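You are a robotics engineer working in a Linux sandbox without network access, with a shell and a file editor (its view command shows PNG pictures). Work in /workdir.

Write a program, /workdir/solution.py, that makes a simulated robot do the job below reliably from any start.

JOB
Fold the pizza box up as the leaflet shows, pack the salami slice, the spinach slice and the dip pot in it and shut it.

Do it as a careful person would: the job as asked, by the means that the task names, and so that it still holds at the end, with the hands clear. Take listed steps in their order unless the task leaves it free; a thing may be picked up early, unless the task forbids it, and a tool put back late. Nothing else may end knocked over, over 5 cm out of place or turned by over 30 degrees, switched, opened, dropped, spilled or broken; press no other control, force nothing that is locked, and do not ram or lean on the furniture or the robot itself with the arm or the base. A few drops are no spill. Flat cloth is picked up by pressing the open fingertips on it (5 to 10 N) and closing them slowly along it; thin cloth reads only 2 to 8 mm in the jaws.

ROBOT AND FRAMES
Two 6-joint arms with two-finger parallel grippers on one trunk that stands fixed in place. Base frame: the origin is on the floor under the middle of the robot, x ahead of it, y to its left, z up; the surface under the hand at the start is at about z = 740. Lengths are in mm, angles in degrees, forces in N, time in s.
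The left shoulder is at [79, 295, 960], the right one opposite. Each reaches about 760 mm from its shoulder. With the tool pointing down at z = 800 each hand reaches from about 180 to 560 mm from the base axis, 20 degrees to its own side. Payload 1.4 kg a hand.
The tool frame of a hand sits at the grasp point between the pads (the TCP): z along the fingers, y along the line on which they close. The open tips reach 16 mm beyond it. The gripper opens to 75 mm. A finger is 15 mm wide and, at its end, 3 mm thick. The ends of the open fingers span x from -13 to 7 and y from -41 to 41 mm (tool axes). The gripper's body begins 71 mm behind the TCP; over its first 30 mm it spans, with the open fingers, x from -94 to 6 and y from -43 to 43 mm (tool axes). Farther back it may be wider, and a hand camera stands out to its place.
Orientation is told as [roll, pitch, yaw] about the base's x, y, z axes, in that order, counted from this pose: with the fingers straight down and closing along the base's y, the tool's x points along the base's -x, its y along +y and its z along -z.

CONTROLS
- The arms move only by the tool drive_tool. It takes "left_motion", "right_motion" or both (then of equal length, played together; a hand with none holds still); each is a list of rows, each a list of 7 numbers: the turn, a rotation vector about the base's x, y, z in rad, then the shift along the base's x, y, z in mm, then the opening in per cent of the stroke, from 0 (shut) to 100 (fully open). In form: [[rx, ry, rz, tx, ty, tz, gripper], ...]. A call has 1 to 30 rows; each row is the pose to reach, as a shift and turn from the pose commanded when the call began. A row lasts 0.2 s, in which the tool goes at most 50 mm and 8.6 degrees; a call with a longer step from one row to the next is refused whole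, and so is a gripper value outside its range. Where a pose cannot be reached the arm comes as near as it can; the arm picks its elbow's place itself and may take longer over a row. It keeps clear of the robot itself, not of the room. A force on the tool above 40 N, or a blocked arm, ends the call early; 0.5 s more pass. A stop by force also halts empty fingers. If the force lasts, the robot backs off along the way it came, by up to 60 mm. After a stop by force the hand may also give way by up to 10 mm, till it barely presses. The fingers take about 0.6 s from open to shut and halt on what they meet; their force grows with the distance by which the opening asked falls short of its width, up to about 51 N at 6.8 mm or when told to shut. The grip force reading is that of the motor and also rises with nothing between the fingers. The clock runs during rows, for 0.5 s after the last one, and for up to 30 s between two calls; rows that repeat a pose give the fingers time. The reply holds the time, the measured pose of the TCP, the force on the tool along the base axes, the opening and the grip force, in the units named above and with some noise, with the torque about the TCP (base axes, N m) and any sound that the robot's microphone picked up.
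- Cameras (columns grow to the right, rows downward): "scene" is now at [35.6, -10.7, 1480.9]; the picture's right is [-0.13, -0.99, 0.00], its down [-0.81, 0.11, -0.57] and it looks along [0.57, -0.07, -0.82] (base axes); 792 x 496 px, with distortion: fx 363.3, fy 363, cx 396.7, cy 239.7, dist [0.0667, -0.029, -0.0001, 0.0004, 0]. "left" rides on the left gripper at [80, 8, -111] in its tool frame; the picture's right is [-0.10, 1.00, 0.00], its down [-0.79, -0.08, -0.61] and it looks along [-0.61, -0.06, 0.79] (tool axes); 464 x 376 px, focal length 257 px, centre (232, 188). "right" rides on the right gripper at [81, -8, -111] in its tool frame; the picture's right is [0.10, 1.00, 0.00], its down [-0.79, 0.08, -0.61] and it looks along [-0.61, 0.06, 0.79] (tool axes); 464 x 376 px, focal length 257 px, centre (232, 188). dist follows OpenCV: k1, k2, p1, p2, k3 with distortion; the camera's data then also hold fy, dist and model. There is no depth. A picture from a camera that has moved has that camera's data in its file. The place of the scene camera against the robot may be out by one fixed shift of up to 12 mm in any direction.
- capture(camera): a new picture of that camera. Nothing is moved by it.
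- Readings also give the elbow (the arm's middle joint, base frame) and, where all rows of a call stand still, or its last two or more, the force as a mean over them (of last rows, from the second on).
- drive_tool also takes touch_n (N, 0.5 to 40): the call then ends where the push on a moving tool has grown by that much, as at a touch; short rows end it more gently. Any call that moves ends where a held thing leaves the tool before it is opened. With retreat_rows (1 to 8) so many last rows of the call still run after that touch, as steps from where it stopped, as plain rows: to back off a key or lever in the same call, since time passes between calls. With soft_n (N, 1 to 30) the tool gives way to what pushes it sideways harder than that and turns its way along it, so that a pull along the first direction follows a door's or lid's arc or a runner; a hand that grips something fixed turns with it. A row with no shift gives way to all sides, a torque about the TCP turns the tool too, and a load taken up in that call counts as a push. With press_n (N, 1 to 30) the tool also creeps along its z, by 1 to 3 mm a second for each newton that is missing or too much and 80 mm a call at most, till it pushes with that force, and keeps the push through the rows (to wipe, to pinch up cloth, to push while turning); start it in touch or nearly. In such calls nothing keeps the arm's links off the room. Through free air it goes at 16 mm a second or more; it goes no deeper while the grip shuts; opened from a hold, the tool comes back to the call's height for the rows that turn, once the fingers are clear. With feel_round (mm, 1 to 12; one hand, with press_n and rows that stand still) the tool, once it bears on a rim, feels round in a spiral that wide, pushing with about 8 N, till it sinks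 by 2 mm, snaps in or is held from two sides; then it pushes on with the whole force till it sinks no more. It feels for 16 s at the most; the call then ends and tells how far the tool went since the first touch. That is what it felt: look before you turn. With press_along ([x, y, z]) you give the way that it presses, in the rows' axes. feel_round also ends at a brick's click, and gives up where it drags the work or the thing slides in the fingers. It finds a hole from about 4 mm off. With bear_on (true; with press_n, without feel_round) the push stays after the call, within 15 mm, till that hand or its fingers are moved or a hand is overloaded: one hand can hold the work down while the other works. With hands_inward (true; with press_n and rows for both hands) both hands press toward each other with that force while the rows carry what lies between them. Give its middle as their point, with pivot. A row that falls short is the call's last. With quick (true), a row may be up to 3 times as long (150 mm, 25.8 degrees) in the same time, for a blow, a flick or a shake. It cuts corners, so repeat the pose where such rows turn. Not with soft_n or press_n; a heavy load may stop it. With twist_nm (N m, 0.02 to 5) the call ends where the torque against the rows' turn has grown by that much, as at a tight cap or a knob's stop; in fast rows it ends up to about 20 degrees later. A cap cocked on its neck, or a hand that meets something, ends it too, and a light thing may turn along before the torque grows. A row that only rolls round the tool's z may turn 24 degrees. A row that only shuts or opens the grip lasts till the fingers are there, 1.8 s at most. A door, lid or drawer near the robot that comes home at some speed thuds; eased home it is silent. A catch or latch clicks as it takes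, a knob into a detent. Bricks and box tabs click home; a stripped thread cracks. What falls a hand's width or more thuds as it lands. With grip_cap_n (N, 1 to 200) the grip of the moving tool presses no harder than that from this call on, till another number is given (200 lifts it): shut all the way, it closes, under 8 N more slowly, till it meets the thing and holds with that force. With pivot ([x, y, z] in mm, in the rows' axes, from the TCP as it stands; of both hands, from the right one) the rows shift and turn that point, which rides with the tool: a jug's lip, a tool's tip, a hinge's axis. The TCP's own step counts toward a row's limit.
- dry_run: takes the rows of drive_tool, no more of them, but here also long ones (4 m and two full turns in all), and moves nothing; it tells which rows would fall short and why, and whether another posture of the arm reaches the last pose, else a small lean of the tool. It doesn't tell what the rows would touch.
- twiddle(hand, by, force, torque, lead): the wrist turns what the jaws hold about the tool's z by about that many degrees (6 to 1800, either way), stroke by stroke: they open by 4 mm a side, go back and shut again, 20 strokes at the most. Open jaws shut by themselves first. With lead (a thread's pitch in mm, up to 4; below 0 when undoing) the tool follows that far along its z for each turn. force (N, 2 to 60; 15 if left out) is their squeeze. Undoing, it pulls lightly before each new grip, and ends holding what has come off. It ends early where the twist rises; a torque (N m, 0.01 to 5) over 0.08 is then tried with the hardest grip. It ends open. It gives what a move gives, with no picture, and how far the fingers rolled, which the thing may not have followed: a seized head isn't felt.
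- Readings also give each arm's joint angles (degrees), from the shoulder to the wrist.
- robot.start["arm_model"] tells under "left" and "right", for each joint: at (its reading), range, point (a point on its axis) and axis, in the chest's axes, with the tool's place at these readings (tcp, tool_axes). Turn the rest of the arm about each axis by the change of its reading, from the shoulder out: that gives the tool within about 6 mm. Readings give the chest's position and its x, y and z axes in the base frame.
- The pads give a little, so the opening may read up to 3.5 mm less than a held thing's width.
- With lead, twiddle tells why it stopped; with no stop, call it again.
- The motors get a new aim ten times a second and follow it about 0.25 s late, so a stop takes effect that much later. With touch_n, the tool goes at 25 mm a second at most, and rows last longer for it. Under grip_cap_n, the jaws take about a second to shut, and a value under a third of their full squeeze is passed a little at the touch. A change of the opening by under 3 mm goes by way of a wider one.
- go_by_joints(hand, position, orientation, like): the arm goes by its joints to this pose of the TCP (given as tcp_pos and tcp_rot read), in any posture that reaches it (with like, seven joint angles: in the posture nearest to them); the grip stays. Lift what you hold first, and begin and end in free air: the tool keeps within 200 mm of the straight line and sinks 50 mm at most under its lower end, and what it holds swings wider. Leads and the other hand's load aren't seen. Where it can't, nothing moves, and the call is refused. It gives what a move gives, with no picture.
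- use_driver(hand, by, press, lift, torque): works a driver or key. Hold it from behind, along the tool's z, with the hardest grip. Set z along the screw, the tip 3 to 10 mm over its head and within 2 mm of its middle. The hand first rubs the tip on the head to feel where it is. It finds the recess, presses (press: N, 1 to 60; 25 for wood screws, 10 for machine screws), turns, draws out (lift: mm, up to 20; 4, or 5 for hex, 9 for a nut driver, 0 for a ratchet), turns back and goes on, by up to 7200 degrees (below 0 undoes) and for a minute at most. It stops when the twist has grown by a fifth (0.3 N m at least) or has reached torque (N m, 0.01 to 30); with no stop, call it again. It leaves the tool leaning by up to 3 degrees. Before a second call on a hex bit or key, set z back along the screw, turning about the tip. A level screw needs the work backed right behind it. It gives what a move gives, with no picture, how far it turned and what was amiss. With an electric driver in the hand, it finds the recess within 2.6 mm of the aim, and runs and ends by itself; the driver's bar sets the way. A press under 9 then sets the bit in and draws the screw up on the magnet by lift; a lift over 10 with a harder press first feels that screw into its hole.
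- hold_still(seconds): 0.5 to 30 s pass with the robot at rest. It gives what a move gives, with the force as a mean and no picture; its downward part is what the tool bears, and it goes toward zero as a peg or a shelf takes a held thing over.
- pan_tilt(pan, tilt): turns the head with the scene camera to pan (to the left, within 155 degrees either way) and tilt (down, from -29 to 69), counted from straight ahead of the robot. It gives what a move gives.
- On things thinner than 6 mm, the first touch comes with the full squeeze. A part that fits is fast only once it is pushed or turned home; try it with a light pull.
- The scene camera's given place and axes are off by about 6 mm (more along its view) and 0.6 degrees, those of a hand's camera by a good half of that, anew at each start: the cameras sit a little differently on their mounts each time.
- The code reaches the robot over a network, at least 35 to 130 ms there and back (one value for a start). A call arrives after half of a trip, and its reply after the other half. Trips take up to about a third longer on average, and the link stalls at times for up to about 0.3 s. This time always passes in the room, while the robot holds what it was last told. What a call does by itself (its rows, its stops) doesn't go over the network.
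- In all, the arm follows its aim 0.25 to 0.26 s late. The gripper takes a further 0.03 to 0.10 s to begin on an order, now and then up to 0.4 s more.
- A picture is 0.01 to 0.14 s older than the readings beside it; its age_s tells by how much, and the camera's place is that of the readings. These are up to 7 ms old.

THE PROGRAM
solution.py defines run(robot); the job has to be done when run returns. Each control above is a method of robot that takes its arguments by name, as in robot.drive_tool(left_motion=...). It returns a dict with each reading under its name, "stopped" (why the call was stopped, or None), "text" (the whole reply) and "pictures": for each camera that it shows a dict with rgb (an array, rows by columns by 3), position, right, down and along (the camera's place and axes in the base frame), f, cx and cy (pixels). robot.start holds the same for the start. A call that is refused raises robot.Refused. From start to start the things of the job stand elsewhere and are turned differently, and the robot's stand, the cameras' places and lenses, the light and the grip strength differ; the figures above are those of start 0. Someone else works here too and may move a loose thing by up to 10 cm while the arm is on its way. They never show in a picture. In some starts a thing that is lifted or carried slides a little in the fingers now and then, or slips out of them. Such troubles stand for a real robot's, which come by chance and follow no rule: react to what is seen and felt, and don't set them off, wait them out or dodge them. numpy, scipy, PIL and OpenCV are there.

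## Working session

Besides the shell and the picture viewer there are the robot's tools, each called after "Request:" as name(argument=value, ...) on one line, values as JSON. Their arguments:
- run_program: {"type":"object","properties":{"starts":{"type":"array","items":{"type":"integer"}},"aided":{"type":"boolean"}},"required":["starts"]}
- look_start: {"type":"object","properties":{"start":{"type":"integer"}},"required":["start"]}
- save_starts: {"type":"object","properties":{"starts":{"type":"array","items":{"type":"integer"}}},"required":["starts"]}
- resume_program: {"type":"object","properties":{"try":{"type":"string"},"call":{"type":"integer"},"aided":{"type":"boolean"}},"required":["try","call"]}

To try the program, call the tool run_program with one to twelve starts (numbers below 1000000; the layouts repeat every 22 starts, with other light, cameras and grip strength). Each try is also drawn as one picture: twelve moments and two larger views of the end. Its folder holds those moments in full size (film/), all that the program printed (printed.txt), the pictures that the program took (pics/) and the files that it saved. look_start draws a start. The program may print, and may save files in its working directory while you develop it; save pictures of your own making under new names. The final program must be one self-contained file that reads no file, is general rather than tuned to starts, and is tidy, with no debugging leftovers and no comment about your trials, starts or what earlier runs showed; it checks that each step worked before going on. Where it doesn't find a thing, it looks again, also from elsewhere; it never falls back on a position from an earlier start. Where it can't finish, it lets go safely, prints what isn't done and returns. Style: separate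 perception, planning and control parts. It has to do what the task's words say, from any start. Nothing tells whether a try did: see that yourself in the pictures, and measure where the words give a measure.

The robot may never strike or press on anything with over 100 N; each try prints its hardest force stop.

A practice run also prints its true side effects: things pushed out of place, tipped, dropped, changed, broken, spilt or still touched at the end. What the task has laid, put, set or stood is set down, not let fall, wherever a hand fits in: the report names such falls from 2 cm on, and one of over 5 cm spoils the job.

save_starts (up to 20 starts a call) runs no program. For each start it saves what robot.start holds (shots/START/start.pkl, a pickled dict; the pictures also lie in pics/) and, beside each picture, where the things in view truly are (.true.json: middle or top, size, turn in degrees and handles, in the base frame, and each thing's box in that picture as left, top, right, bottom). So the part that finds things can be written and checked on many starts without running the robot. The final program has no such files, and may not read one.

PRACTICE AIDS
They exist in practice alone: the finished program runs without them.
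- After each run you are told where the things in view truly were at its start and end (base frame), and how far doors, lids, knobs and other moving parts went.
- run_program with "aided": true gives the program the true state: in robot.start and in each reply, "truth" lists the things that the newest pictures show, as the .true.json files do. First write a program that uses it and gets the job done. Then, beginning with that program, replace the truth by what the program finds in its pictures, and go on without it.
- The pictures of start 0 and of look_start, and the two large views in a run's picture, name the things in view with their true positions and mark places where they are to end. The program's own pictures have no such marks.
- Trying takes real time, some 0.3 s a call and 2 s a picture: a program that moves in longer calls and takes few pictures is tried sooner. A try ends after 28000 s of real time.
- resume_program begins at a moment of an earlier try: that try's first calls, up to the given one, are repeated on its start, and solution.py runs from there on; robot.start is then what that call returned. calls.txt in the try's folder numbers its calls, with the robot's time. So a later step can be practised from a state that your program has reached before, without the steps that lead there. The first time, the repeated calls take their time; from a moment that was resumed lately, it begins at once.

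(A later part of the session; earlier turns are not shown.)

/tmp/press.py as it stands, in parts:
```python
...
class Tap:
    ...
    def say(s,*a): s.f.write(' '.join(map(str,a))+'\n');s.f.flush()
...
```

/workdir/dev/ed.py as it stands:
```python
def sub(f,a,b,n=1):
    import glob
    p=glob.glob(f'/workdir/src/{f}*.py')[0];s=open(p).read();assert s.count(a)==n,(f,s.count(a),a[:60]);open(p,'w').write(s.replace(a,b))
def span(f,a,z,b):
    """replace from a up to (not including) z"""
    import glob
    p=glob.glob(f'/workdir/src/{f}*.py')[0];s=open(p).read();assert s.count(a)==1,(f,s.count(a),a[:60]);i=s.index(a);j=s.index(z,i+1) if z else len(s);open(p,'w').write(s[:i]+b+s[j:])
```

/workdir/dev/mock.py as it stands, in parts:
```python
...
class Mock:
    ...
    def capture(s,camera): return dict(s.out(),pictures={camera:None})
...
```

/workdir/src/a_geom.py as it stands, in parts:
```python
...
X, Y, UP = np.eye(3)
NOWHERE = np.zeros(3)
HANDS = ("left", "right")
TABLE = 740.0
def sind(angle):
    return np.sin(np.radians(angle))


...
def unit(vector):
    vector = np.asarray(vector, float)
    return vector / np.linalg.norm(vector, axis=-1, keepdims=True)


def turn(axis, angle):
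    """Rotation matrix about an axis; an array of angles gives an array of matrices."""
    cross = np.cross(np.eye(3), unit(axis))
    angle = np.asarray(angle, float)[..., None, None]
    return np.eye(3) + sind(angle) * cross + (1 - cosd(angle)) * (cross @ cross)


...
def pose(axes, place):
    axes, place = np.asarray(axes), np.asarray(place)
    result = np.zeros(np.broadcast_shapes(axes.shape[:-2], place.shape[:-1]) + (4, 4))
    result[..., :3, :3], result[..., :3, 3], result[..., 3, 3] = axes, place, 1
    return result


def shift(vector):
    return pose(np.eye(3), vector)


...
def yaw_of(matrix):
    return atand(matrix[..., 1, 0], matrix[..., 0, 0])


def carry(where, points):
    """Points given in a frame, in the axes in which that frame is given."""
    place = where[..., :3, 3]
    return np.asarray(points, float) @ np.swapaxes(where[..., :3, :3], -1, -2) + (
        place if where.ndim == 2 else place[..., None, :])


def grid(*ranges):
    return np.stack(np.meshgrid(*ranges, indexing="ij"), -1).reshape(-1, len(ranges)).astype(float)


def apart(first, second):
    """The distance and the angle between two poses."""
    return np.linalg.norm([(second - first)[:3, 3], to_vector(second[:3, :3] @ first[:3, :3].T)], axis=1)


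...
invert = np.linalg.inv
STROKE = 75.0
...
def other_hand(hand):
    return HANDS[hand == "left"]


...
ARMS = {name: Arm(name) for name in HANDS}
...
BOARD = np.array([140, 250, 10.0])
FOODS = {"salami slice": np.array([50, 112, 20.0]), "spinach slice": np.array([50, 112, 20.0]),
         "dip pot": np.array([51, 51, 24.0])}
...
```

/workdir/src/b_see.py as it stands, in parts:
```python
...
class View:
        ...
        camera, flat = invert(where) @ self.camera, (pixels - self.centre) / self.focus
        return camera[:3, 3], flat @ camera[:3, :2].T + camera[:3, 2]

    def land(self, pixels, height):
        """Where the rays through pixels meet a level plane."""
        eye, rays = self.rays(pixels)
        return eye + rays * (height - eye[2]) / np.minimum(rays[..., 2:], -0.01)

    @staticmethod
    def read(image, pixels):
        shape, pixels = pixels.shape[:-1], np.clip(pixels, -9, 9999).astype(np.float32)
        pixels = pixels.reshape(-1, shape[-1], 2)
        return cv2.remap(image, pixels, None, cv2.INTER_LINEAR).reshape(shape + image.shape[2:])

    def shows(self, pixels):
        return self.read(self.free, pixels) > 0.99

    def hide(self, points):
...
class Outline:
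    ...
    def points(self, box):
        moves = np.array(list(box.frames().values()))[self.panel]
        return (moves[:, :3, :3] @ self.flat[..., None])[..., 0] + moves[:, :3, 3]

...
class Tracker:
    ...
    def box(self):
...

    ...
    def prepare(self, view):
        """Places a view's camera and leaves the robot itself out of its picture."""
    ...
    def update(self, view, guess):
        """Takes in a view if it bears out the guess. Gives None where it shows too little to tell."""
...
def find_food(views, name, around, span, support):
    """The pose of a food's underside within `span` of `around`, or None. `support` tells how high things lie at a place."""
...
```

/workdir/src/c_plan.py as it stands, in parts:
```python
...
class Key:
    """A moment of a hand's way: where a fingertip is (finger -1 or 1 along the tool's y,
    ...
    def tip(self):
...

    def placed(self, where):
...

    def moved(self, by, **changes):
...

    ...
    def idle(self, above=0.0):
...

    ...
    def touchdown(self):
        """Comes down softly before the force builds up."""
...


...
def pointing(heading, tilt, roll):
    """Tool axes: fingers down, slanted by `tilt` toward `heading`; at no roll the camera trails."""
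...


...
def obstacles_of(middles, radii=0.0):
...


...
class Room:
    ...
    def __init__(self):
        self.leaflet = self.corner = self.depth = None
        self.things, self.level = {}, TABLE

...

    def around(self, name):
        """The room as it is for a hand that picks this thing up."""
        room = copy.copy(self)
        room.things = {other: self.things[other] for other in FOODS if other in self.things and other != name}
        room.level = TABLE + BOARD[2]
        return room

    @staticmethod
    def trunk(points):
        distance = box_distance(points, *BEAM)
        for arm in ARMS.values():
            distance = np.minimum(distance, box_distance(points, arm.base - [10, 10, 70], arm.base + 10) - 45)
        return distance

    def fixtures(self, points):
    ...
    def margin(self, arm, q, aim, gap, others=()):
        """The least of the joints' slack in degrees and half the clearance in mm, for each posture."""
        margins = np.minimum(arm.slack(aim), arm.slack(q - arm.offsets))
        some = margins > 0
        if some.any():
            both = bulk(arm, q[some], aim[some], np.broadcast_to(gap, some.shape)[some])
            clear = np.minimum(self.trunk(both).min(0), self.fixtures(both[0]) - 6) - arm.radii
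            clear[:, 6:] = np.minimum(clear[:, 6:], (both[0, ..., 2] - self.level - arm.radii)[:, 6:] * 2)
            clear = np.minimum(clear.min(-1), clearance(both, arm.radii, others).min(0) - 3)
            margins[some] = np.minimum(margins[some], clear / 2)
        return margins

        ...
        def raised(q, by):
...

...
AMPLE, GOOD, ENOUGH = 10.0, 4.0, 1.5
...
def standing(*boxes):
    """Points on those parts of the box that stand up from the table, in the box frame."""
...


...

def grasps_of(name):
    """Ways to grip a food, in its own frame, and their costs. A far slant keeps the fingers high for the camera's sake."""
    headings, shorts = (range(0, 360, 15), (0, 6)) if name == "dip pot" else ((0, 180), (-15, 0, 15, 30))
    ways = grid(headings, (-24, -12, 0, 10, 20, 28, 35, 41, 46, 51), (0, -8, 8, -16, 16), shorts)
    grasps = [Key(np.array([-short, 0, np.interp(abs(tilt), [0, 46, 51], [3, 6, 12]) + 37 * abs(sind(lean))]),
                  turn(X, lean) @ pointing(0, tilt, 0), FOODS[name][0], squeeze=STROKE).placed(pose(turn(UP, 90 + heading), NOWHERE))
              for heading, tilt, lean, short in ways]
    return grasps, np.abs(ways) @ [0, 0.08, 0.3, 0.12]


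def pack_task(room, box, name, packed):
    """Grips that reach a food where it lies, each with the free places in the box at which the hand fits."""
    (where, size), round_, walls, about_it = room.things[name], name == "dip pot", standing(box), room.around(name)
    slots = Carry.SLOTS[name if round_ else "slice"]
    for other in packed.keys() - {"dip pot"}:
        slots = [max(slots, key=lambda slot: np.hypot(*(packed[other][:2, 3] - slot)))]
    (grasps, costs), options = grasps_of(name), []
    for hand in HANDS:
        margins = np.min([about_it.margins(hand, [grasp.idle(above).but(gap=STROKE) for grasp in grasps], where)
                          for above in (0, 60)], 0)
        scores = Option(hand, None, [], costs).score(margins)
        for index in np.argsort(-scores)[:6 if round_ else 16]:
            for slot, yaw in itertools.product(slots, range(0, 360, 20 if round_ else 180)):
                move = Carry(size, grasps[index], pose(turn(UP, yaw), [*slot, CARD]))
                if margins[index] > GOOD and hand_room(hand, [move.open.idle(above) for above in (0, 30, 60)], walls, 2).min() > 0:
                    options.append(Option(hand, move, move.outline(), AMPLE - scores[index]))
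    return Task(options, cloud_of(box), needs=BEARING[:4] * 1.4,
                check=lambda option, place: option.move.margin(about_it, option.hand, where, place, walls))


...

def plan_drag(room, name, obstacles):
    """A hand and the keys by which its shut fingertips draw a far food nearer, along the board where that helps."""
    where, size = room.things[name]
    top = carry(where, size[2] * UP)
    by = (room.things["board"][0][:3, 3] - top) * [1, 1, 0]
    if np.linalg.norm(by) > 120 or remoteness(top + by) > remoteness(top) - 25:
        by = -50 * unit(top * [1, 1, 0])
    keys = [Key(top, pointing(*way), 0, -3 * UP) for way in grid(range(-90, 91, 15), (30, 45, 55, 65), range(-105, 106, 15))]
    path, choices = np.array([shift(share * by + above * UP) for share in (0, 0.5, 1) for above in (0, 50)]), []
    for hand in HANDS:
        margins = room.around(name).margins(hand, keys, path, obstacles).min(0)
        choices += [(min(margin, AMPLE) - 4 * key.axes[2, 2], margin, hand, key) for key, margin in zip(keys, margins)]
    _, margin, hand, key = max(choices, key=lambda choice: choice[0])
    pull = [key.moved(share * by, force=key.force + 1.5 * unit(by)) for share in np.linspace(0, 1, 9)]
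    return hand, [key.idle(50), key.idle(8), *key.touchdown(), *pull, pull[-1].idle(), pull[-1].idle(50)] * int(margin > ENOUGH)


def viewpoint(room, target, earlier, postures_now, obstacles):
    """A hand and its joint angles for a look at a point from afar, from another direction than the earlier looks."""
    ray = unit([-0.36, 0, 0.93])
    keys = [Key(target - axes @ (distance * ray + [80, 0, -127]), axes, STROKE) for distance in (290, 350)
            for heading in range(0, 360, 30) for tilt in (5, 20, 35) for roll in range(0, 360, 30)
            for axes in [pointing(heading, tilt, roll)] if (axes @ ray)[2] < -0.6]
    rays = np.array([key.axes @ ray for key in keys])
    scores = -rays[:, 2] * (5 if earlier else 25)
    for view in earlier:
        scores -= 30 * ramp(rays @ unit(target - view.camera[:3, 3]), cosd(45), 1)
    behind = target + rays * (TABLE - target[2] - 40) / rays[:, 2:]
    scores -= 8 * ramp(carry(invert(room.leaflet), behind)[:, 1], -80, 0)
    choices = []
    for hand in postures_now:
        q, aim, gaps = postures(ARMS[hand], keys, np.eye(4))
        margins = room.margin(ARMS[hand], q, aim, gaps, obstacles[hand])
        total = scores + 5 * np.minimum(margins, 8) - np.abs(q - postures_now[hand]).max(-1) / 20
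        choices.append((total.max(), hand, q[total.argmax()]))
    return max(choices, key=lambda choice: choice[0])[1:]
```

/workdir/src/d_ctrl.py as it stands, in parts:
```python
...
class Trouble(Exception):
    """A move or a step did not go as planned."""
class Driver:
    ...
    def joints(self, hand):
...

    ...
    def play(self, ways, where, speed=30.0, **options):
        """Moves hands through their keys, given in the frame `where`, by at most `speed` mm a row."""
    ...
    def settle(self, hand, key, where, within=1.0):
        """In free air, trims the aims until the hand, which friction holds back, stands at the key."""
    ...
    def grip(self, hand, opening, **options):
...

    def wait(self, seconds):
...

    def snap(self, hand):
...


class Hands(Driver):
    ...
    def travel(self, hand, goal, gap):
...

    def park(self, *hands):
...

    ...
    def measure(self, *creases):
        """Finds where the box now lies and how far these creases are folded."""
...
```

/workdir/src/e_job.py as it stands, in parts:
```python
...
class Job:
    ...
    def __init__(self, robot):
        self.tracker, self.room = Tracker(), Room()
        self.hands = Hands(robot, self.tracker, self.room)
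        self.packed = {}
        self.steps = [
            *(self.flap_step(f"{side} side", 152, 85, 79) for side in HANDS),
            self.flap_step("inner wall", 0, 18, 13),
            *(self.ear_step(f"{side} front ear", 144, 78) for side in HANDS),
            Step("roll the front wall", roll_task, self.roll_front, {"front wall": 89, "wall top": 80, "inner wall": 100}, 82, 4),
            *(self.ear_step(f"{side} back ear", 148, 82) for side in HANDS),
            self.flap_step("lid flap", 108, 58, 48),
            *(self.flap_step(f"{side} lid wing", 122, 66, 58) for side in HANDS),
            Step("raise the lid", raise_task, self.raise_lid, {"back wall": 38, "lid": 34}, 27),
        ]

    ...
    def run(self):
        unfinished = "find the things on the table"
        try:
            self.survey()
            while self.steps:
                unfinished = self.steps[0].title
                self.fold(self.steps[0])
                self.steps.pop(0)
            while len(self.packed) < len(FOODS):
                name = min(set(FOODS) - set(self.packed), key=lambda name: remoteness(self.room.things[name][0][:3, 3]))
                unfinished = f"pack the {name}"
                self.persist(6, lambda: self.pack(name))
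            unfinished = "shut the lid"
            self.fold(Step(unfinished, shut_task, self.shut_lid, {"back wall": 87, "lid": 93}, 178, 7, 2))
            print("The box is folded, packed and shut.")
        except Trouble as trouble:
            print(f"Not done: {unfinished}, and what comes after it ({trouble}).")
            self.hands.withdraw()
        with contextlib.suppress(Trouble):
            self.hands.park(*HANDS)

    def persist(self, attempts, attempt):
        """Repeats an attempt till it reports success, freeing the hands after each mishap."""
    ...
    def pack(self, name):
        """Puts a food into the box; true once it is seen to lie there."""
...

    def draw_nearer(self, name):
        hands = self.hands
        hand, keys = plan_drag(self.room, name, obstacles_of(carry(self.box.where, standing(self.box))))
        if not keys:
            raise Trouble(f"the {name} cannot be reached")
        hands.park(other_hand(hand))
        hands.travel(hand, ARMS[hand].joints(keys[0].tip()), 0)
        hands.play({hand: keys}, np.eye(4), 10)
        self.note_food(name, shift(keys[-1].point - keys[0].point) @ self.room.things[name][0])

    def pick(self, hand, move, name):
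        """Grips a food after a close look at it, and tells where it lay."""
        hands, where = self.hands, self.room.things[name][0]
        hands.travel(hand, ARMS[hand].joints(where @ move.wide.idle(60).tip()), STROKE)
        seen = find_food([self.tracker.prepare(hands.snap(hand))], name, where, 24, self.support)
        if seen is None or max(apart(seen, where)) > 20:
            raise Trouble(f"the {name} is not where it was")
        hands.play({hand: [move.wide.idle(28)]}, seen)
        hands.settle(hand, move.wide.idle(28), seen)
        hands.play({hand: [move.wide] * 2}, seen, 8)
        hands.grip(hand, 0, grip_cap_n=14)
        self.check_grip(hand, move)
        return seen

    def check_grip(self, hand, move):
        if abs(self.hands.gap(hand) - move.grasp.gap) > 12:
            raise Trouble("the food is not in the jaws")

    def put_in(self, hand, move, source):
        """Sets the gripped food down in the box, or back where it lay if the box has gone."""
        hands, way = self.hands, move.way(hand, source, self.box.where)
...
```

```bash
cd /workdir/dev; cat > /tmp/e.py <<'E'
from ed import *
sub('c','self.things, self.level = {}, TABLE','self.things, self.underfoot = {}, None')
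span('c','    def around(self, name):','    @staticmethod\n    def trunk','''    def around(self, name):
        """The room as it is for a hand that comes down on this thing, to which the board is just raised ground."""
        room = copy.copy(self)
        room.things = {other: self.things[other] for other in FOODS if other in self.things and other != name}
        room.underfoot = self.things["board"][0]
        return room

    def height(self, points):
        if self.underfoot is None:
            return points[..., 2] - TABLE
        over_board = (np.abs(carry(invert(self.underfoot), points)[..., :2]) < BOARD[:2] / 2 + 20).all(-1)
        return points[..., 2] - TABLE - BOARD[2] * over_board

''')
sub('c','(both[0, ..., 2] - self.level - arm.radii)','(self.height(both[0]) - arm.radii)')
span('c','def grasps_of(name):','def pack_task','''def grasps_of(name):
    """Ways to grip a food, in its own frame, and their costs. At a far slant the camera may need the fingers raised."""
    headings, shorts = (range(0, 360, 15), (0, 6)) if name == "dip pot" else ((0, 180), (-15, 0, 15, 30))
    ways = grid(headings, (-24, -12, 0, 10, 20, 28, 35, 41, 46, 51), (0, -5, 5, -10, 10), shorts, (0, 5))
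    heights = np.interp(np.abs(ways[:, 1]), [0, 46], [3, 6]) + 28 * np.abs(sind(ways[:, 2])) + ways[:, 4]
    low = heights + 25 * np.abs(sind(ways[:, 2])) < FOODS[name][2] - 7.5
    grasps = [Key(np.array([-short, 0, height]), turn(X, lean) @ pointing(0, tilt, 0), FOODS[name][0], squeeze=STROKE)
              .placed(pose(turn(UP, 90 + heading), NOWHERE)) for (heading, tilt, lean, short, _), height in zip(ways[low], heights[low])]
    return grasps, np.abs(ways[low]) @ [0, 0.08, 0.3, 0.12, 0.3]


''')
span('c','def plan_drag(','def viewpoint','''def plan_drag(room, name, obstacles):
    """A hand and the keys by which its two fingertips draw the board a little nearer, with a far food on it."""
    board, food = room.things["board"][0], room.things[name][0][:3, 3]
    by = 38 * unit(min((arm.base - food for arm in ARMS.values()), key=np.linalg.norm) * [1, 1, 0])
    keys = [Key(carry(board, spot), pointing(*way, 0), 56, -10 * UP) for spot in grid((-30, 0, 30), range(-80, 81, 20), [BOARD[2]])
            for way in grid(range(-90, 91, 15), (0, 15, 25, 35, 43))]
    choices, about_it = [], room.around("board")
    for hand in HANDS:
        margins = about_it.margins(hand, keys, shift(np.array([NOWHERE, 50 * UP, by, by + 50 * UP])), obstacles).min(0)
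        choices += [(min(margin, AMPLE) - 8 * key.axes[2, 2], margin, hand, key) for key, margin in zip(keys, margins)]
    _, margin, hand, key = max(choices, key=lambda choice: choice[0])
    pull = [key.moved(share * by, force=key.force + 5 * unit(by)) for share in (*np.linspace(0, 1, 9), 1, 1)]
    return hand, [key.idle(50), key.idle(8), *key.touchdown(), *pull, *(pull[-1].idle(up) for up in (0, 4, 50))] * int(margin > ENOUGH)


''')
span('e','    def draw_nearer(','    def check_grip','''    def draw_nearer(self, name):
        """Draws the board a little way toward the robot, once only."""
        hands, things = self.hands, self.room.things
        hand, keys = plan_drag(self.room, name, obstacles_of(carry(self.box.where, standing(self.box))))
        if self.drawn or not keys:
            raise Trouble(f"the {name} cannot be reached")
        hands.park(other_hand(hand))
        hands.travel(hand, ARMS[hand].joints(keys[0].tip()), keys[0].gap)
        hands.play({hand: keys}, np.eye(4), 10)
        self.drawn = True
        things.update({each: (shift(keys[-1].point - keys[0].point) @ where, size) for each, (where, size) in things.items()})
        hands.measure()

    def pick(self, hand, move, name):
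        """Grips a food after a close look, which tells best where it lies between the jaws, and gives that place."""
        hands, where, across = self.hands, self.room.things[name][0], move.grasp.axes[:, 1] * [1, 1, 0]
        hands.travel(hand, ARMS[hand].joints(where @ move.wide.idle(60).tip()), STROKE)
        seen = find_food([self.tracker.prepare(hands.snap(hand))], name, where, 24, self.support)
        if seen is None or apart(seen, where)[0] > 22 or abs(sind(yaw_of(seen) - yaw_of(where))) > 0.2:
            raise Trouble(f"the {name} is not where it was")
        offset = invert(where) @ seen
        where = where @ pose(turn(UP, (yaw_of(offset) + 90) % 180 - 90), across * (across @ offset[:3, 3]))
        hands.play({hand: [move.wide.idle(28)]}, where)
        hands.settle(hand, move.wide.idle(28), where, 2)
        hands.play({hand: [move.wide] * 2}, where, 8)
        hands.grip(hand, 0, grip_cap_n=14)
        self.check_grip(hand, move)
        return where

''')
sub('e','self.packed = {}','self.packed, self.drawn = {}, False')
sub('e','self.persist(6, lambda: self.pack(name))','self.persist(9, lambda: self.pack(name))')
E
./py /tmp/e.py; ./mk from=81_2/795 max=1010
```

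```text
(no output)
```

Request:
resume_program(try="081_start2", call=795, aided=true)

```text
start 2: the program ran to its end; ended at 2396 s after 224 calls; force stops 0; side effects: none; picture: runs/083_start2/film.png
truly, at the start (base frame, mm): pizza box middle [393.0, 113.0, 741.0], turned 47.0 degrees; salami slice middle [577.0, -106.0, 760.0], turned -117.0 degrees; pizza box inside top [391.0, 114.0, 743.0], turned 47.0 degrees; spinach slice middle [655.0, -151.0, 760.0], turned -123.0 degrees; dip pot middle [734.0, -191.0, 762.0], turned -110.0 degrees; pizza box left front ear middle [402.0, -56.0, 741.0], turned to -0.0 degrees (shut 90.0, open 0.0); pizza box left back ear middle [225.0, 111.0, 741.0], turned to 0.0 degrees (shut 90.0, open 0.0); pizza box left side middle [313.0, 28.0, 741.0], turned to 0.0 degrees (shut 90.0, open 0.0); pizza box back wall middle [304.0, 196.0, 741.0], turned to -0.0 degrees (shut 90.0, open 0.0); pizza box left lid wing middle [144.0, 200.0, 741.0], turned to 0.0 degrees (shut 90.0, open 0.0); pizza box inner wall middle [521.0, -8.0, 741.0], turned to 0.0 degrees (shut 90.0, open 0.0); pizza box wall top middle [501.0, 10.0, 741.0], turned to -0.0 degrees (shut 90.0, open 0.0); pizza box front wall middle [481.0, 30.0, 741.0], turned to -0.0 degrees (shut 90.0, open 0.0); pizza box lid middle [220.0, 275.0, 741.0], turned to 0.0 degrees (shut 90.0, open 0.0); pizza box right back ear middle [384.0, 280.0, 741.0], turned to 0.0 degrees (shut 90.0, open 0.0); pizza box right side middle [472.0, 197.0, 741.0], turned to 0.0 degrees (shut 90.0, open 0.0)
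truly, at the end (base frame, mm): pizza box middle [411.0, -18.0, 741.0], turned 27.0 degrees; salami slice middle [360.0, -10.0, 753.0], turned -66.0 degrees; pizza box inside top [411.0, -17.0, 743.0], turned 27.0 degrees; spinach slice middle [435.0, 28.0, 753.0], turned -62.0 degrees; dip pot middle [440.0, -67.0, 755.0], turned -124.0 degrees; pizza box left lid wing middle [289.0, -11.0, 853.0], turned to 3.5 degrees (shut 90.0, open 0.0); pizza box lid flap middle [418.0, -32.0, 917.0], turned to 59.3 degrees (shut 90.0, open 0.0); pizza box lid middle [382.0, 39.0, 852.0], turned to 74.8 degrees (shut 90.0, open 0.0); pizza box left side middle [329.0, -60.0, 766.0], turned to 88.9 degrees (shut 90.0, open 0.0); pizza box back wall middle [362.0, 80.0, 762.0], turned to 55.9 degrees (shut 90.0, open 0.0); pizza box wall top middle [454.0, -102.0, 791.0], turned to 75.9 degrees (shut 90.0, open 0.0); pizza box inner wall middle [452.0, -98.0, 768.0], turned to 103.0 degrees (shut 90.0, open 0.0); pizza box right lid wing middle [479.0, 84.0, 853.0], turned to 5.2 degrees (shut 90.0, open 0.0); pizza box front wall middle [455.0, -105.0, 766.0], turned to 89.6 degrees (shut 90.0, open 0.0); pizza box right side middle [493.0, 23.0, 766.0], turned to 89.3 degrees (shut 90.0, open 0.0); pizza box leaflet middle [605.0, 340.0, 873.0], turned -40.0 degrees
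truly, parts that move: pizza box left front ear turns from 90 (shut) to 0 (open) degrees: -0 at the start, -0 to 89.9 on the way, 89.6 at the end; pizza box left back ear turns from 90 (shut) to 0 (open) degrees: 0 at the start, 0 to 94 on the way, 87.7 at the end; pizza box left side turns from 90 (shut) to 0 (open) degrees: 0 at the start, 0 to 89 on the way, 88.9 at the end; pizza box back wall turns from 90 (shut) to 0 (open) degrees: -0 at the start, -0 to 90.8 on the way, 55.9 at the end; pizza box left lid wing turns from 90 (shut) to 0 (open) degrees: 0 at the start, -14.8 to 63.2 on the way, 3.5 at the end; pizza box inner wall turns from 90 (shut) to 0 (open) degrees: 0 at the start, 0 to 103 on the way, 103 at the end; pizza box wall top turns from 90 (shut) to 0 (open) degrees: -0 at the start, -0 to 78.9 on the way, 75.9 at the end; pizza box front wall turns from 90 (shut) to 0 (open) degrees: -0 at the start, -0 to 90.5 on the way, 89.6 at the end
```

```bash
cd /workdir/dev; ./lg 83 | grep -v "^[0-9]* [lr] g[0-9/]* F[-0-9,]* @[-0-9,]*$" | cut -c1-220 | head -150
```

```text
/workdir/runs/083_start2
0 pb=380,7,10 lf=55 llw=63 lbe=88 ls=89 l=22 bw=30 wt=79 rlw=66 rbe=84 iw=100 fw=90
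== 795 pack1 clock 1782
796 r g75/0 F-2,-1,-2 @169,-159,199 lfe=90 rs=89 rfe=90
F 797 spi 1 655,-150,146.4 err 0,-1,-0.6
A right 9.5 cost 7.7 0s
F 799 spi 1 658,-146,-32.8 err -0,-6,-179.8
R 808 r55/64~1 err 1,3,-0.0
813 r g58/0 F-1,0,-1 @41,4,79 pb=382,7,11 lbe=87
M 817 r145/160~0 r108/141~0 err -1,1,-0.3
F 819 spi 1 416,46,11.9 err 1,-1,-179.1
== 819 pack2 clock 1831
F 821 dip 1 734,-188,60.8 err 1,-3,-99.2
A right 9.6 cost 3.7 0s
F 823 dip 1 737,-190,60.8 err -2,-2,-99.2
R 833 r63/68~1 err 1,2,0.0
M 844 r137/147~0 l211/261~4 err -0,-0,-0.3
F 847 dip 1 393,-45,30.7 err 2,1,-99.3
== 847 pack3 clock 1889
ST 6.6 390,0,30.0
SL left [-92.22240889   0.          31.49130083] 9 390,0,30.0
R 850 l88/109~0 err 0,-0,-0.2
855 l g2/52 F0,-1,0 @-91,1,32 pb=381,6,11 l=21
856 l g24/0 F0,0,0 @-89,0,96 pb=389,-1,29 bw=29
M 861 l128/149~1 r205/247~2 err 1,2,0.2
A left 6.6 cost 4.0 7s
R 863 r34/55~1 err 1,1,-0.1
867 l g0/36 F-1,3,3 @1,273,63 pb=389,-2,29 bw=17 l=37 lf=57
R 868 l0/0~0 err 1,1,-0.1 bw 28(17) l 23(37)
869 l g0/36 F-1,0,1 @-14,245,21 r g0/39 F1,-2,-1 @26,-100,29 pb=378,-15,23 bw=21 l=30 lf=56
870 l g0/36 F-1,-1,2 @-10,251,14 bw=22 l=28
873 l g0/36 F-1,0,0 @-12,248,17 bw=23
874 l g0/36 F0,15,19 @-16,110,55 r g0/39 F1,-10,0 @21,-96,34 pb=399,-10,11 lbe=93 ls=88 bw=91 llw=60 iw=101 wt=78 l=43 rbe=95 rs=88 rlw=60
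875 l g0/36 F0,7,14 @-15,105,45 r g0/39 F-2,1,-1 @33,-106,90 pb=406,-26,9 llw=53 iw=102 wt=77 l=46 rbe=94 rlw=53 lf=55
876 r g75/0 F0,0,0 @-59,-7,257 pb=406,-27,9 llw=52 rbe=92 rlw=52 lf=-7
878 r g75/0 F-1,0,0 @-8,-73,239 pb=406,-28,9
M 879 r41/127~1 r32/108~2 r153/174~7 r53/85~0 err -0,1,0.0 l 46(46) lf 63(-7) rlw 67(52)
880 r g74/0 F-4,-5,0 @-40,-110,135 pb=407,-29,10 lbe=90 bw=90 rbe=90 lf=74
881 l g0/36 F1,4,16 @-14,106,45 r g48/0 F0,-3,0 @-2,-91,109 lf=92
882 r g48/0 F0,-1,0 @-2,-90,108 lf=93
883 r g48/0 F0,-2,0 @-2,-89,108 lf=95
884 r g48/0 F0,-3,-1 @-2,-88,108 lf=96
885 r g48/0 F-2,-3,-1 @-2,-87,108 lf=97
886 l g0/36 F1,6,16 @-14,105,45 r g33/0 F1,-2,-1 @-2,-56,105 pb=406,-30,10 lf=121
887 l g0/36 F-2,9,14 @-14,105,45 r g33/0 F0,-1,1 @-2,-54,77 lf=95
888 l g0/35 F5,2,14 @-15,109,40 r g59/0 F0,-1,1 @7,-72,43 pb=408,-39,8 l=45 lf=86
889 pb=408,-40,8
890 l g0/35 F0,0,-2 @-9,153,98 lbe=88 bw=77 llw=51 l=38 rbe=88
891 r g59/0 F-1,0,-1 @3,-71,107 pb=407,-40,8 l=37 lf=67
892 l g0/36 F0,-1,0 @-58,350,332 bw=43 l=24 rbe=85
M 896 r157/223~2 r159/267~8 err 1,1,-0.2 bw 38(43) l 32(24)
== 896 pack3 clock 2028
ST 6.7 410,-20,30.0
SL left [-92.24099527  40.          31.49084737] 9 410,-20,30.0
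R 899 l46/110~1 err 1,1,-0.2 l 32(24)
903 l g2/51 F0,-1,0 @-91,41,32 ls=89
904 l g24/0 F0,2,-2 @-93,41,97 pb=411,-20,29
M 909 l125/157~1 r204/268~2 err 2,2,-0.1
A left 6.6 cost 4.0 7s
R 911 r31/33~1 err 2,2,-0.1
R 918 l0/0~0 err 2,2,-0.1
919 l g0/35 F0,2,2 @0,243,18 r g0/39 F1,-1,1 @2,-101,35
921 l g0/34 F-1,8,17 @-21,105,46 r g0/40 F1,-6,1 @5,-97,37 pb=436,-24,16 lbe=94 ls=88 bw=91 llw=38 wt=76 l=53 rbe=94
922 l g0/35 F2,6,18 @-21,104,46 r g0/40 F1,0,-2 @10,-127,94 rlw=38
923 r g75/0 F0,0,0 @-73,-14,260 pb=436,-25,16
925 r g75/0 F-1,-1,0 @-29,-89,239 pb=435,-26,16
M 926 r133/145~5 r75/97~13 err 1,2,0.5 l 52(53) rlw 53(38)
927 r g75/0 F0,0,0 @2,-86,160 pb=435,-27,16
928 l g0/34 F1,5,16 @-20,105,46 r g52/31 F-1,-1,6 @7,-62,133 pb=435,-28,16 lbe=92 bw=90 llw=34 l=55 rbe=91 rlw=34 lf=70
929 r g53/34 F-2,-2,10 @6,-66,129 bw=91 llw=33 l=57 rbe=92 rlw=33 lf=67
930 r g53/32 F-3,-1,9 @6,-66,127 llw=31 l=58 rlw=31 lf=65
931 r g54/33 F-1,-2,10 @6,-67,126 llw=30 rlw=30 lf=64
932 r g54/33 F-1,-2,9 @6,-67,125 lf=63
933 l g0/35 F2,6,18 @-21,106,45 r g48/43 F-4,-8,12 @6,-55,129 lbe=90 bw=90 llw=35 l=56 rbe=90 rlw=35 lf=83
934 l g0/35 F1,7,17 @-19,105,45 r g44/46 F0,-7,15 @6,-60,108 pb=435,-27,17 llw=25 l=62 rlw=25 lf=96
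935 l g0/34 F3,3,17 @-20,106,46 r g59/0 F-1,-4,10 @4,-94,45 pb=436,-27,17 ls=89 llw=-14 l=88 rs=89 lf=17
936 pb=435,-27,17 llw=-15 lf=15
938 r g59/0 F0,0,-1 @-11,-91,79 pb=430,-28,16 bw=89 llw=3 iw=103 l=79 lf=35
939 l g0/35 F1,-1,0 @-33,350,332 llw=4 rlw=4
940 r g75/0 F0,-1,0 @-25,9,229 lbe=88 bw=52 l=55 rlw=5
944 r g75/0 F0,-1,0 @-1,-76,203 rbe=86
M 945 r123/179~1 r129/271~8 r125/178~0 r128/271~8 r128/178~0 r128/270~8 r117/189~0 err -1,2,-0.2 bw 52(52) l 53(55) lf 60(35) rlw 56(5) llw 40(4)
== 945 pack3 clock 2180
ST 6.7 410,-20,30.0
SL right [-92.25753237 -40.          31.49043422] 9 410,-20,30.0
R 948 r91/120~3 err -3,1,-0.4 lf 60(35) rlw 55(5) llw 40(4)
954 r g2/51 F0,0,0 @-90,-39,31 pb=427,-29,15 l=54
955 r g24/0 F-1,1,-1 @-94,-38,101 pb=410,-24,29
M 967 r78/97~0 l36/114~0 r78/97~0 l37/114~0 r78/97~0 l36/114~0 r61/120~4 r78/97~0 l37/114~0 r60/120~4 l36/115~0 r63/119~1 r152/225~1 l36/115~0 r64/120~1 r151/225~1 r65/119~0 r150/225~0 r100/153~8 err -0,1,-0.2 lf 60(35) 
A left 6.7 cost 4.0 22s
R 969 r28/30~0 err -0,1,-0.2 lf 60(35) rlw 56(5) llw 40(4)
R 977 l1/40~0 err -0,1,-0.2 lf 60(35) rlw 56(5) llw 40(4)
PRINT Trying to shut the lid: the box is not where it was.
M 984 r157/201~6 r152/196~0 err -1,2,-0.2 bw 53(52) l 53(54) lf 44(35) rlw 64(5) llw 39(4)
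== 984 pack3 clock 2286
A left 6.7 cost 4.0 0s
R 986 r29/34~1 err -1,2,-0.2 lf 44(35) rlw 64(5) llw 39(4)
R 991 l3/38~0 err -1,2,-0.2 lf 44(35) rlw 64(5) llw 39(4)
992 l g0/37 F0,0,2 @-4,245,17 r g0/38 F0,-1,0 @-4,-101,34
997 l g0/37 F0,6,12 @-8,109,45 r g0/38 F1,-3,1 @0,-99,37 pb=411,-23,27 lbe=90 bw=90 l=64 rbe=90
998 l g0/37 F-1,4,13 @-7,109,45 r g0/38 F2,1,0 @0,-138,91 pb=411,-24,27
999 r g75/0 F0,0,0 @-60,-16,258 pb=412,-24,27
1001 r g75/0 F-6,1,-3 @-30,-96,238 pb=412,-25,27
M 1002 r71/139~1 r92/139~16 r87/131~1 r96/142~20 err 2,1,-0.4 l 64(64) rlw 64(5)
1003 r g75/0 F1,0,0 @0,-85,159 pb=413,-27,27
1004 l g0/36 F0,2,14 @-7,109,44 r g48/2 F1,-2,0 @2,-90,110 l=69 lf=32
1005 r g48/2 F1,-3,1 @1,-89,111 lf=31
1006 r g48/2 F-2,-3,1 @2,-88,111 lf=32
1007 r g48/2 F-1,-4,1 @1,-88,111 pb=414,-27,27
1008 r g48/2 F3,-4,2 @1,-88,110 lf=31
1009 l g0/37 F-1,11,10 @-8,135,38 r g34/5 F0,-5,3 @1,-69,102 lbe=88 bw=57 l=103 rbe=87 lf=32
1010 l g0/37 F0,10,10 @-6,139,35 r g34/4 F-4,-8,8 @1,-63,89 pb=421,-31,29 bw=52 llw=0 l=109 lf=49
1011 l g0/37 F1,5,9 @-6,140,35 r g58/0 F0,-2,2 @2,-76,40 pb=424,-34,29 lf=106
1012 pb=426,-38,28 bw=50 l=110 rbe=86 lf=110
1013 l g0/37 F3,-2,-1 @-4,142,102 pb=418,-26,28 bw=55 l=106 rbe=87 lf=95
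1014 r g59/0 F1,0,-2 @-4,-87,97 pb=411,-18,27 bw=56 llw=4 l=75 lf=59
M 1019 r90/200~0 r187/284~5 r99/167~5 r209/291~12 err 1,2,-0.0 bw 57(56) l 74(75) rlw 64(5)
== 1019 pack3 clock 2395
```

View /workdir/runs/083_start2/film.png

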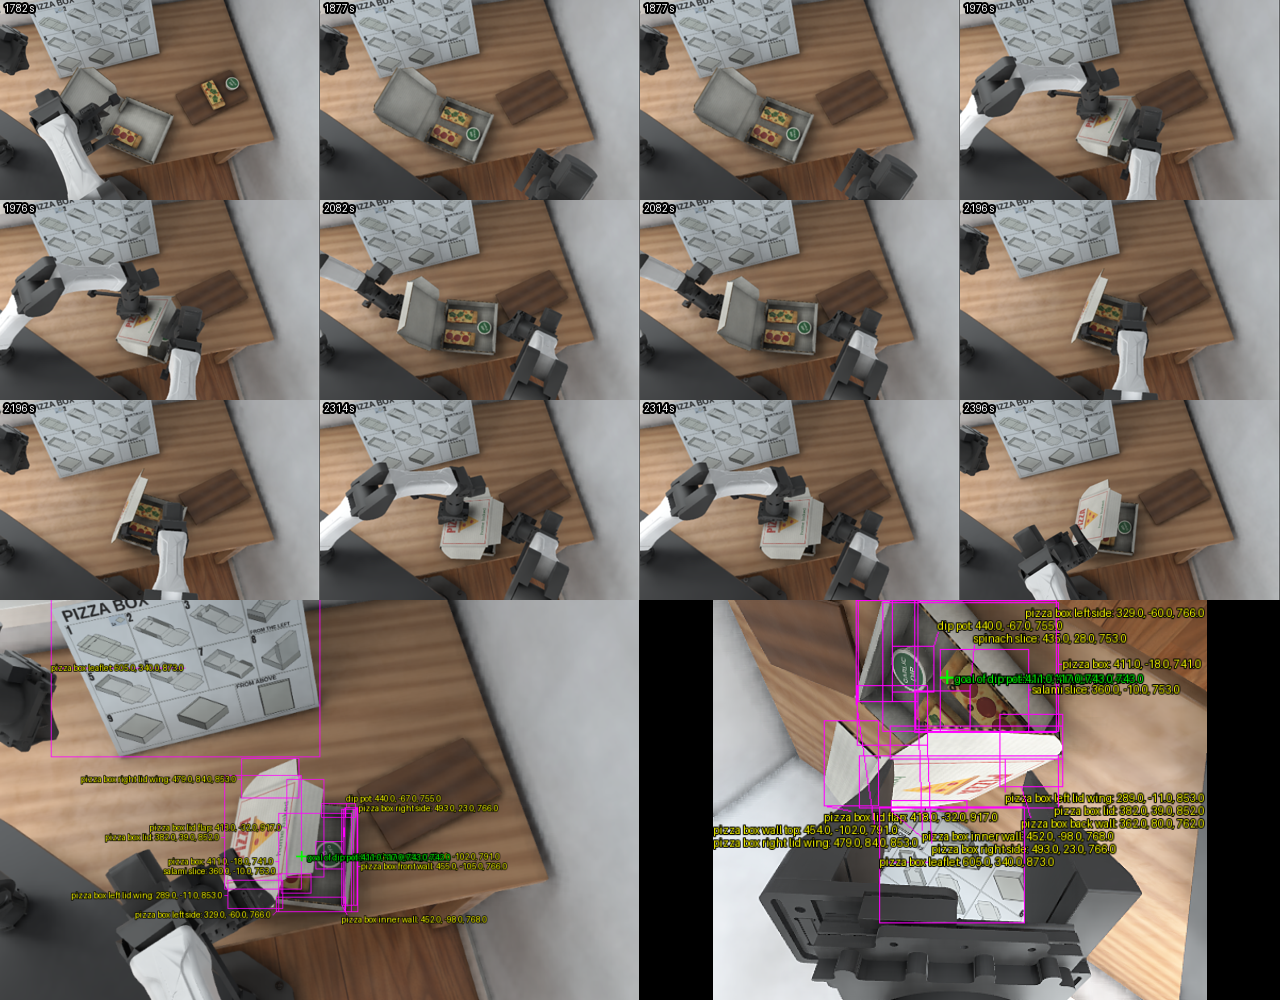

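```bash
cd /workdir; cd dev; ./lg 78 | cut -c1-170 | sed -n '/^A /,$p' | head -60
```

```text
A left 6.9 cost 4.0 8s
853 l g75/0 F-1,-1,0 @31,283,337
854 r g0/36 F-5,3,2 @4,-157,87
R 855 r13/16~0 err 1,1,-0.3
856 r g0/36 F0,-1,1 @6,-119,29
857 r g0/36 F3,-1,-2 @1,-115,34
858 r g0/36 F0,1,0 @1,-116,34
859 r g0/36 F0,1,-1 @1,-116,34
860 r g0/36 F-4,4,1 @2,-117,34
861 r g0/36 F2,-2,-1 @3,-105,34
862 l g0/37 F1,1,0 @-4,268,59
R 863 l0/1~0 err 1,1,-0.3
864 l g0/37 F2,0,-1 @-4,238,18 r g0/36 F1,0,-1 @3,-105,34
865 l g0/37 F-1,0,1 @-3,241,17
866 l g0/37 F-2,-2,1 @-1,241,17
867 l g0/37 F3,1,4 @-2,118,38 r g0/36 F-2,-3,1 @10,-98,35 pb=422,27,23 lbe=91 bw=91 l=62 rbe=91
868 r g48/0 F-1,0,0 @13,-78,106 pb=423,25,23 lbe=90 bw=90 l=69 rbe=90 lf=57
869 r g32/2 F0,-3,1 @12,-62,103 pb=423,24,23 l=70 lf=103
870 r g32/1 F-2,-3,2 @12,-69,67 bw=89 l=83 lf=104
871 r g49/0 F-5,0,0 @10,-72,69 l=82 lf=94
872 r g53/0 F-3,-2,11 @16,-75,66 pb=427,25,25 iw=101 wt=78 l=83
873 pb=427,25,26 l=82
874 l g0/37 F0,1,-1 @-17,156,98 pb=428,25,26 lbe=89 bw=87 l=85 rbe=89 lf=91
875 r g53/0 F4,-2,-1 @2,-76,97 pb=427,25,26
876 l g0/37 F1,-1,1 @4,295,336
877 r g75/0 F0,0,1 @-62,23,215
879 r g75/0 F0,-1,0 @-31,-57,188
M 880 r180/220~0 r126/138~0 err -0,2,-0.3 bw 88(87) l 84(85)
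PRINT The box is folded, packed and shut.
881 r g75/0 F1,0,1 @-235,-248,316
```

```bash
cd /workdir/dev; ./lg 79 | grep -v "^[0-9]* [lr] g[0-9/]* F[-0-9,]* @[-0-9,]*$" | cut -c1-170 | head -60
```

```text
/workdir/runs/079_start2
0 pb=330,57,9 lf=56 l=24 rlw=90 llw=92 bw=34 rbe=84 lbe=88 rs=89 ls=89 wt=79
== 839 pack3 clock 1879
ST 5.8 410,20,30.0
SL left [-92.02357219   0.          31.49543085] 9 410,20,30.0
840 l g24/0 F-1,0,0 @-94,-4,103 lfe=90 iw=100 fw=90 rfe=90
R 841 l87/105~1 err -1,0,0.3
846 l g24/0 F0,0,0 @-89,-1,98 pb=407,14,29
M 851 l132/147~2 r264/289~2 err 1,1,0.6
A left 5.9 cost 4.0 8s
R 853 r13/17~0 err 1,1,0.6
R 861 l0/1~0 err 1,1,0.6
862 l g0/39 F0,0,2 @-4,238,19 r g0/39 F1,-1,-1 @5,-104,35
866 l g0/39 F3,0,4 @-2,116,39 r g0/39 F2,-3,0 @9,-99,34 pb=416,9,24 lbe=92 bw=91 l=62 rbe=91
867 l g0/39 F3,1,5 @-2,117,38 r g0/40 F0,1,-1 @13,-134,91 pb=416,8,24
868 r g75/0 F0,-1,1 @-55,-13,247 pb=416,7,24
870 r g75/0 F-1,0,0 @-19,-91,226 pb=416,6,23 bw=90 wt=78
M 871 r162/208~0 r139/152~0 err 1,1,0.5 l 62(62)
872 r g75/0 F1,1,1 @5,-88,150 pb=417,5,23 lbe=91
873 l g0/39 F2,0,4 @-2,117,38 r g48/0 F-3,-1,0 @6,-85,99 pb=418,3,24 lbe=90 l=72 rbe=90
874 r g48/0 F3,-1,2 @3,-83,105 pb=418,3,23 l=70 lf=55
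876 r g48/0 F-1,1,0 @2,-83,104 pb=418,2,24
878 l g0/39 F2,3,7 @-1,118,38 r g34/2 F-5,-2,1 @1,-69,98 pb=418,0,24 l=78 lf=62
879 l g0/39 F1,2,4 @-1,117,38 r g34/1 F-5,-5,5 @1,-76,73 l=86 lf=40
880 l g0/39 F-1,3,4 @-2,118,37 r g59/0 F-8,-3,11 @6,-87,52 pb=419,0,24 iw=101 fw=91 l=85 lf=50
882 l g0/39 F0,1,-1 @1,143,100 pb=420,2,24 fw=90
883 r g59/0 F4,0,-2 @2,-88,97 pb=418,0,23 lbe=89 bw=86 iw=102 l=76 rbe=89
885 r g74/0 F1,-1,0 @-46,-30,205 lbe=88 bw=51 l=52
887 r g74/0 F0,-1,0 @-131,60,170 rbe=86
M 890 r111/218~0 r224/250~0 r107/217~1 r223/250~0 r111/218~0 r224/250~0 r140/230~1 err 1,0,0.3 bw 50(51) l 53(52)
== 890 pack3 clock 2022
A left 6.2 cost 4.0 0s
R 892 r8/14~0 err 1,0,0.3
R 900 l4/22~0 err 1,0,0.3
901 l g0/39 F0,0,1 @-5,238,22 r g0/39 F0,-1,-1 @4,-108,34
906 l g0/39 F2,1,7 @-5,111,43 r g0/39 F-1,-1,-1 @5,-100,36 pb=425,-4,19 lbe=90 bw=90 wt=77 l=62 rbe=90
907 l g0/39 F1,2,6 @-5,112,43 r g0/39 F0,0,-1 @9,-141,93 pb=425,-5,19
910 r g74/0 F1,1,1 @-10,-95,227 pb=425,-6,19
M 911 r159/203~0 r155/165~0 err 1,1,0.1 l 62(62)
913 l g0/39 F2,2,7 @-6,112,43 r g48/0 F1,0,-1 @6,-88,97 l=74
914 r g48/0 F2,-1,-1 @2,-86,103 l=71
917 r g48/0 F0,0,0 @3,-86,103 pb=425,-7,19
918 l g0/39 F0,4,6 @-6,111,42 r g34/1 F0,-2,1 @2,-70,99 l=77 lf=64
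919 l g0/39 F2,4,6 @-6,111,42 r g34/0 F-3,-6,8 @2,-77,73 l=86 lf=43
920 l g0/39 F1,2,6 @-6,112,42 r g59/0 F-6,-1,10 @7,-89,51 pb=426,-7,19 fw=91 lf=48
921 pb=426,-7,20
922 l g0/39 F1,-1,0 @0,141,95 bw=91 l=85
923 r g59/1 F-2,-1,-2 @2,-91,96 pb=425,-8,19 lbe=89 bw=86 fw=90 l=77 rbe=89 lf=47
925 r g74/0 F0,1,0 @-61,-44,194 pb=424,-9,19 lbe=88 bw=51 l=52
927 r g74/0 F1,1,2 @-128,44,171 rbe=86
M 928 r186/301~0 r233/258~1 err 1,-0,-0.0 bw 49(51) l 54(52)
== 928 pack3 clock 2124
```

```bash
cd /workdir/dev; cat nopack.py; ls ../runs/078_start2/*.pkl; cat > x7.py <<'E'
def extra(t,job):
    job.packed={n:np.eye(4) for n in FOODS}
    r=job.run
    def run():
        r()
        for _ in range(3):
            job.hands.wait(30);t.capture(camera='scene');t.say(t.n,[(n,t.T[n]['now']) for n in ('back wall','lid','lid flap')])
    job.run=run
E
./mk from=78_2/881 x=x7 max=900
```

```text
def extra(t,job):
    job.packed={n:np.eye(4) for n in FOODS};job.tracker.lock(Roll.LATCHED)
../runs/078_start2/log.pkl
../runs/078_start2/rec.pkl
../runs/078_start2/state_839.pkl
../runs/078_start2/state_881.pkl
```

Request:
resume_program(try="078_start2", call=881, aided=true)

```text
start 2: the program ran to its end; ended at 2147 s after 16 calls; force stops 0; side effects: none; picture: runs/084_start2/film.png
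truly, at the start (base frame, mm): pizza box middle [393.0, 113.0, 741.0], turned 47.0 degrees; salami slice middle [577.0, -106.0, 760.0], turned -117.0 degrees; pizza box inside top [391.0, 114.0, 743.0], turned 47.0 degrees; spinach slice middle [655.0, -151.0, 760.0], turned -123.0 degrees; dip pot middle [734.0, -191.0, 762.0], turned -110.0 degrees; pizza box left front ear middle [402.0, -56.0, 741.0], turned to -0.0 degrees (shut 90.0, open 0.0); pizza box left back ear middle [225.0, 111.0, 741.0], turned to 0.0 degrees (shut 90.0, open 0.0); pizza box left side middle [313.0, 28.0, 741.0], turned to 0.0 degrees (shut 90.0, open 0.0); pizza box back wall middle [304.0, 196.0, 741.0], turned to -0.0 degrees (shut 90.0, open 0.0); pizza box left lid wing middle [144.0, 200.0, 741.0], turned to 0.0 degrees (shut 90.0, open 0.0); pizza box inner wall middle [521.0, -8.0, 741.0], turned to 0.0 degrees (shut 90.0, open 0.0); pizza box wall top middle [501.0, 10.0, 741.0], turned to -0.0 degrees (shut 90.0, open 0.0); pizza box front wall middle [481.0, 30.0, 741.0], turned to -0.0 degrees (shut 90.0, open 0.0); pizza box lid middle [220.0, 275.0, 741.0], turned to 0.0 degrees (shut 90.0, open 0.0); pizza box right back ear middle [384.0, 280.0, 741.0], turned to 0.0 degrees (shut 90.0, open 0.0); pizza box right side middle [472.0, 197.0, 741.0], turned to 0.0 degrees (shut 90.0, open 0.0)
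truly, at the end (base frame, mm): pizza box middle [427.0, 25.0, 741.0], turned 26.0 degrees; salami slice middle [577.0, -106.0, 760.0], turned -117.0 degrees; pizza box inside top [426.0, 26.0, 743.0], turned 26.0 degrees; spinach slice middle [655.0, -151.0, 760.0], turned -123.0 degrees; dip pot middle [734.0, -191.0, 762.0], turned -110.0 degrees; pizza box back wall middle [385.0, 113.0, 766.0], turned to 87.5 degrees (shut 90.0, open 0.0); pizza box wall top middle [467.0, -60.0, 791.0], turned to 78.4 degrees (shut 90.0, open 0.0); pizza box leaflet middle [606.0, 340.0, 873.0], turned -40.0 degrees; pizza box front wall middle [469.0, -63.0, 766.0], turned to 89.6 degrees (shut 90.0, open 0.0); pizza box inner wall middle [466.0, -56.0, 768.0], turned to 100.7 degrees (shut 90.0, open 0.0); pizza box left side middle [344.0, -15.0, 766.0], turned to 89.5 degrees (shut 90.0, open 0.0); pizza box lid flap middle [464.0, -52.0, 766.0], turned to 85.6 degrees (shut 90.0, open 0.0); pizza box lid middle [424.0, 31.0, 788.0], turned to 94.0 degrees (shut 90.0, open 0.0); pizza box left lid wing middle [347.0, -9.0, 769.0], turned to 91.5 degrees (shut 90.0, open 0.0); pizza box right lid wing middle [504.0, 66.0, 769.0], turned to 89.5 degrees (shut 90.0, open 0.0); pizza box right side middle [510.0, 64.0, 766.0], turned to 89.5 degrees (shut 90.0, open 0.0)
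truly, parts that move: pizza box left front ear turns from 90 (shut) to 0 (open) degrees: -0 at the start, -0 to -0 on the way, -0 at the end; pizza box left back ear turns from 90 (shut) to 0 (open) degrees: 0 at the start, 0 to 91.4 on the way, 89.4 at the end; pizza box left side turns from 90 (shut) to 0 (open) degrees: 0 at the start, 0 to 89.5 on the way, 89.5 at the end; pizza box back wall turns from 90 (shut) to 0 (open) degrees: -0 at the start, -0 to 90.6 on the way, 87.5 at the end; pizza box left lid wing turns from 90 (shut) to 0 (open) degrees: 0 at the start, 0 to 91.8 on the way, 91.5 at the end; pizza box inner wall turns from 90 (shut) to 0 (open) degrees: 0 at the start, 0 to 100.7 on the way, 100.7 at the end; pizza box wall top turns from 90 (shut) to 0 (open) degrees: -0 at the start, -0 to 78.8 on the way, 78.4 at the end; pizza box front wall turns from 90 (shut) to 0 (open) degrees: -0 at the start, -0 to 89.8 on the way, 89.6 at the end
The box is folded, packed and shut.
```

```bash
cd /workdir/dev; ./lg | cut -c1-200
```

```text
/workdir/runs/084_start2
0 pb=427,25,26 bw=87 lbe=89 rbe=89 wt=78 lf=91 l=85 llw=92 fw=90 iw=101 ls=89
== 881 pack3 clock 2003
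A right 19.8 cost 1.0 0s
882 r g0/39 F-1,0,0 @5,-50,113 lfe=90 rs=89 rlw=90 rfe=90
R 883 r112/129~0 err 0,2,-0.2
884 r g0/40 F2,1,6 @6,-51,48 ls=90 bw=88 l=94 rbe=90 rs=90 lf=86
886 r g0/39 F-3,-1,-1 @4,-51,109
887 r g74/0 F1,0,0 @-54,11,212
889 r g74/0 F0,0,0 @-131,62,168
M 890 r104/138~3 r177/211~4 err 1,1,-0.4 bw 88(88) l 93(94)
PRINT The box is folded, packed and shut.
891 r g74/0 F0,0,0 @-234,-248,314
893 [('back wall', 87.5), ('lid', 94.0), ('lid flap', 85.6)]
895 [('back wall', 87.5), ('lid', 94.0), ('lid flap', 85.6)]
897 [('back wall', 87.5), ('lid', 94.0), ('lid flap', 85.6)]
```

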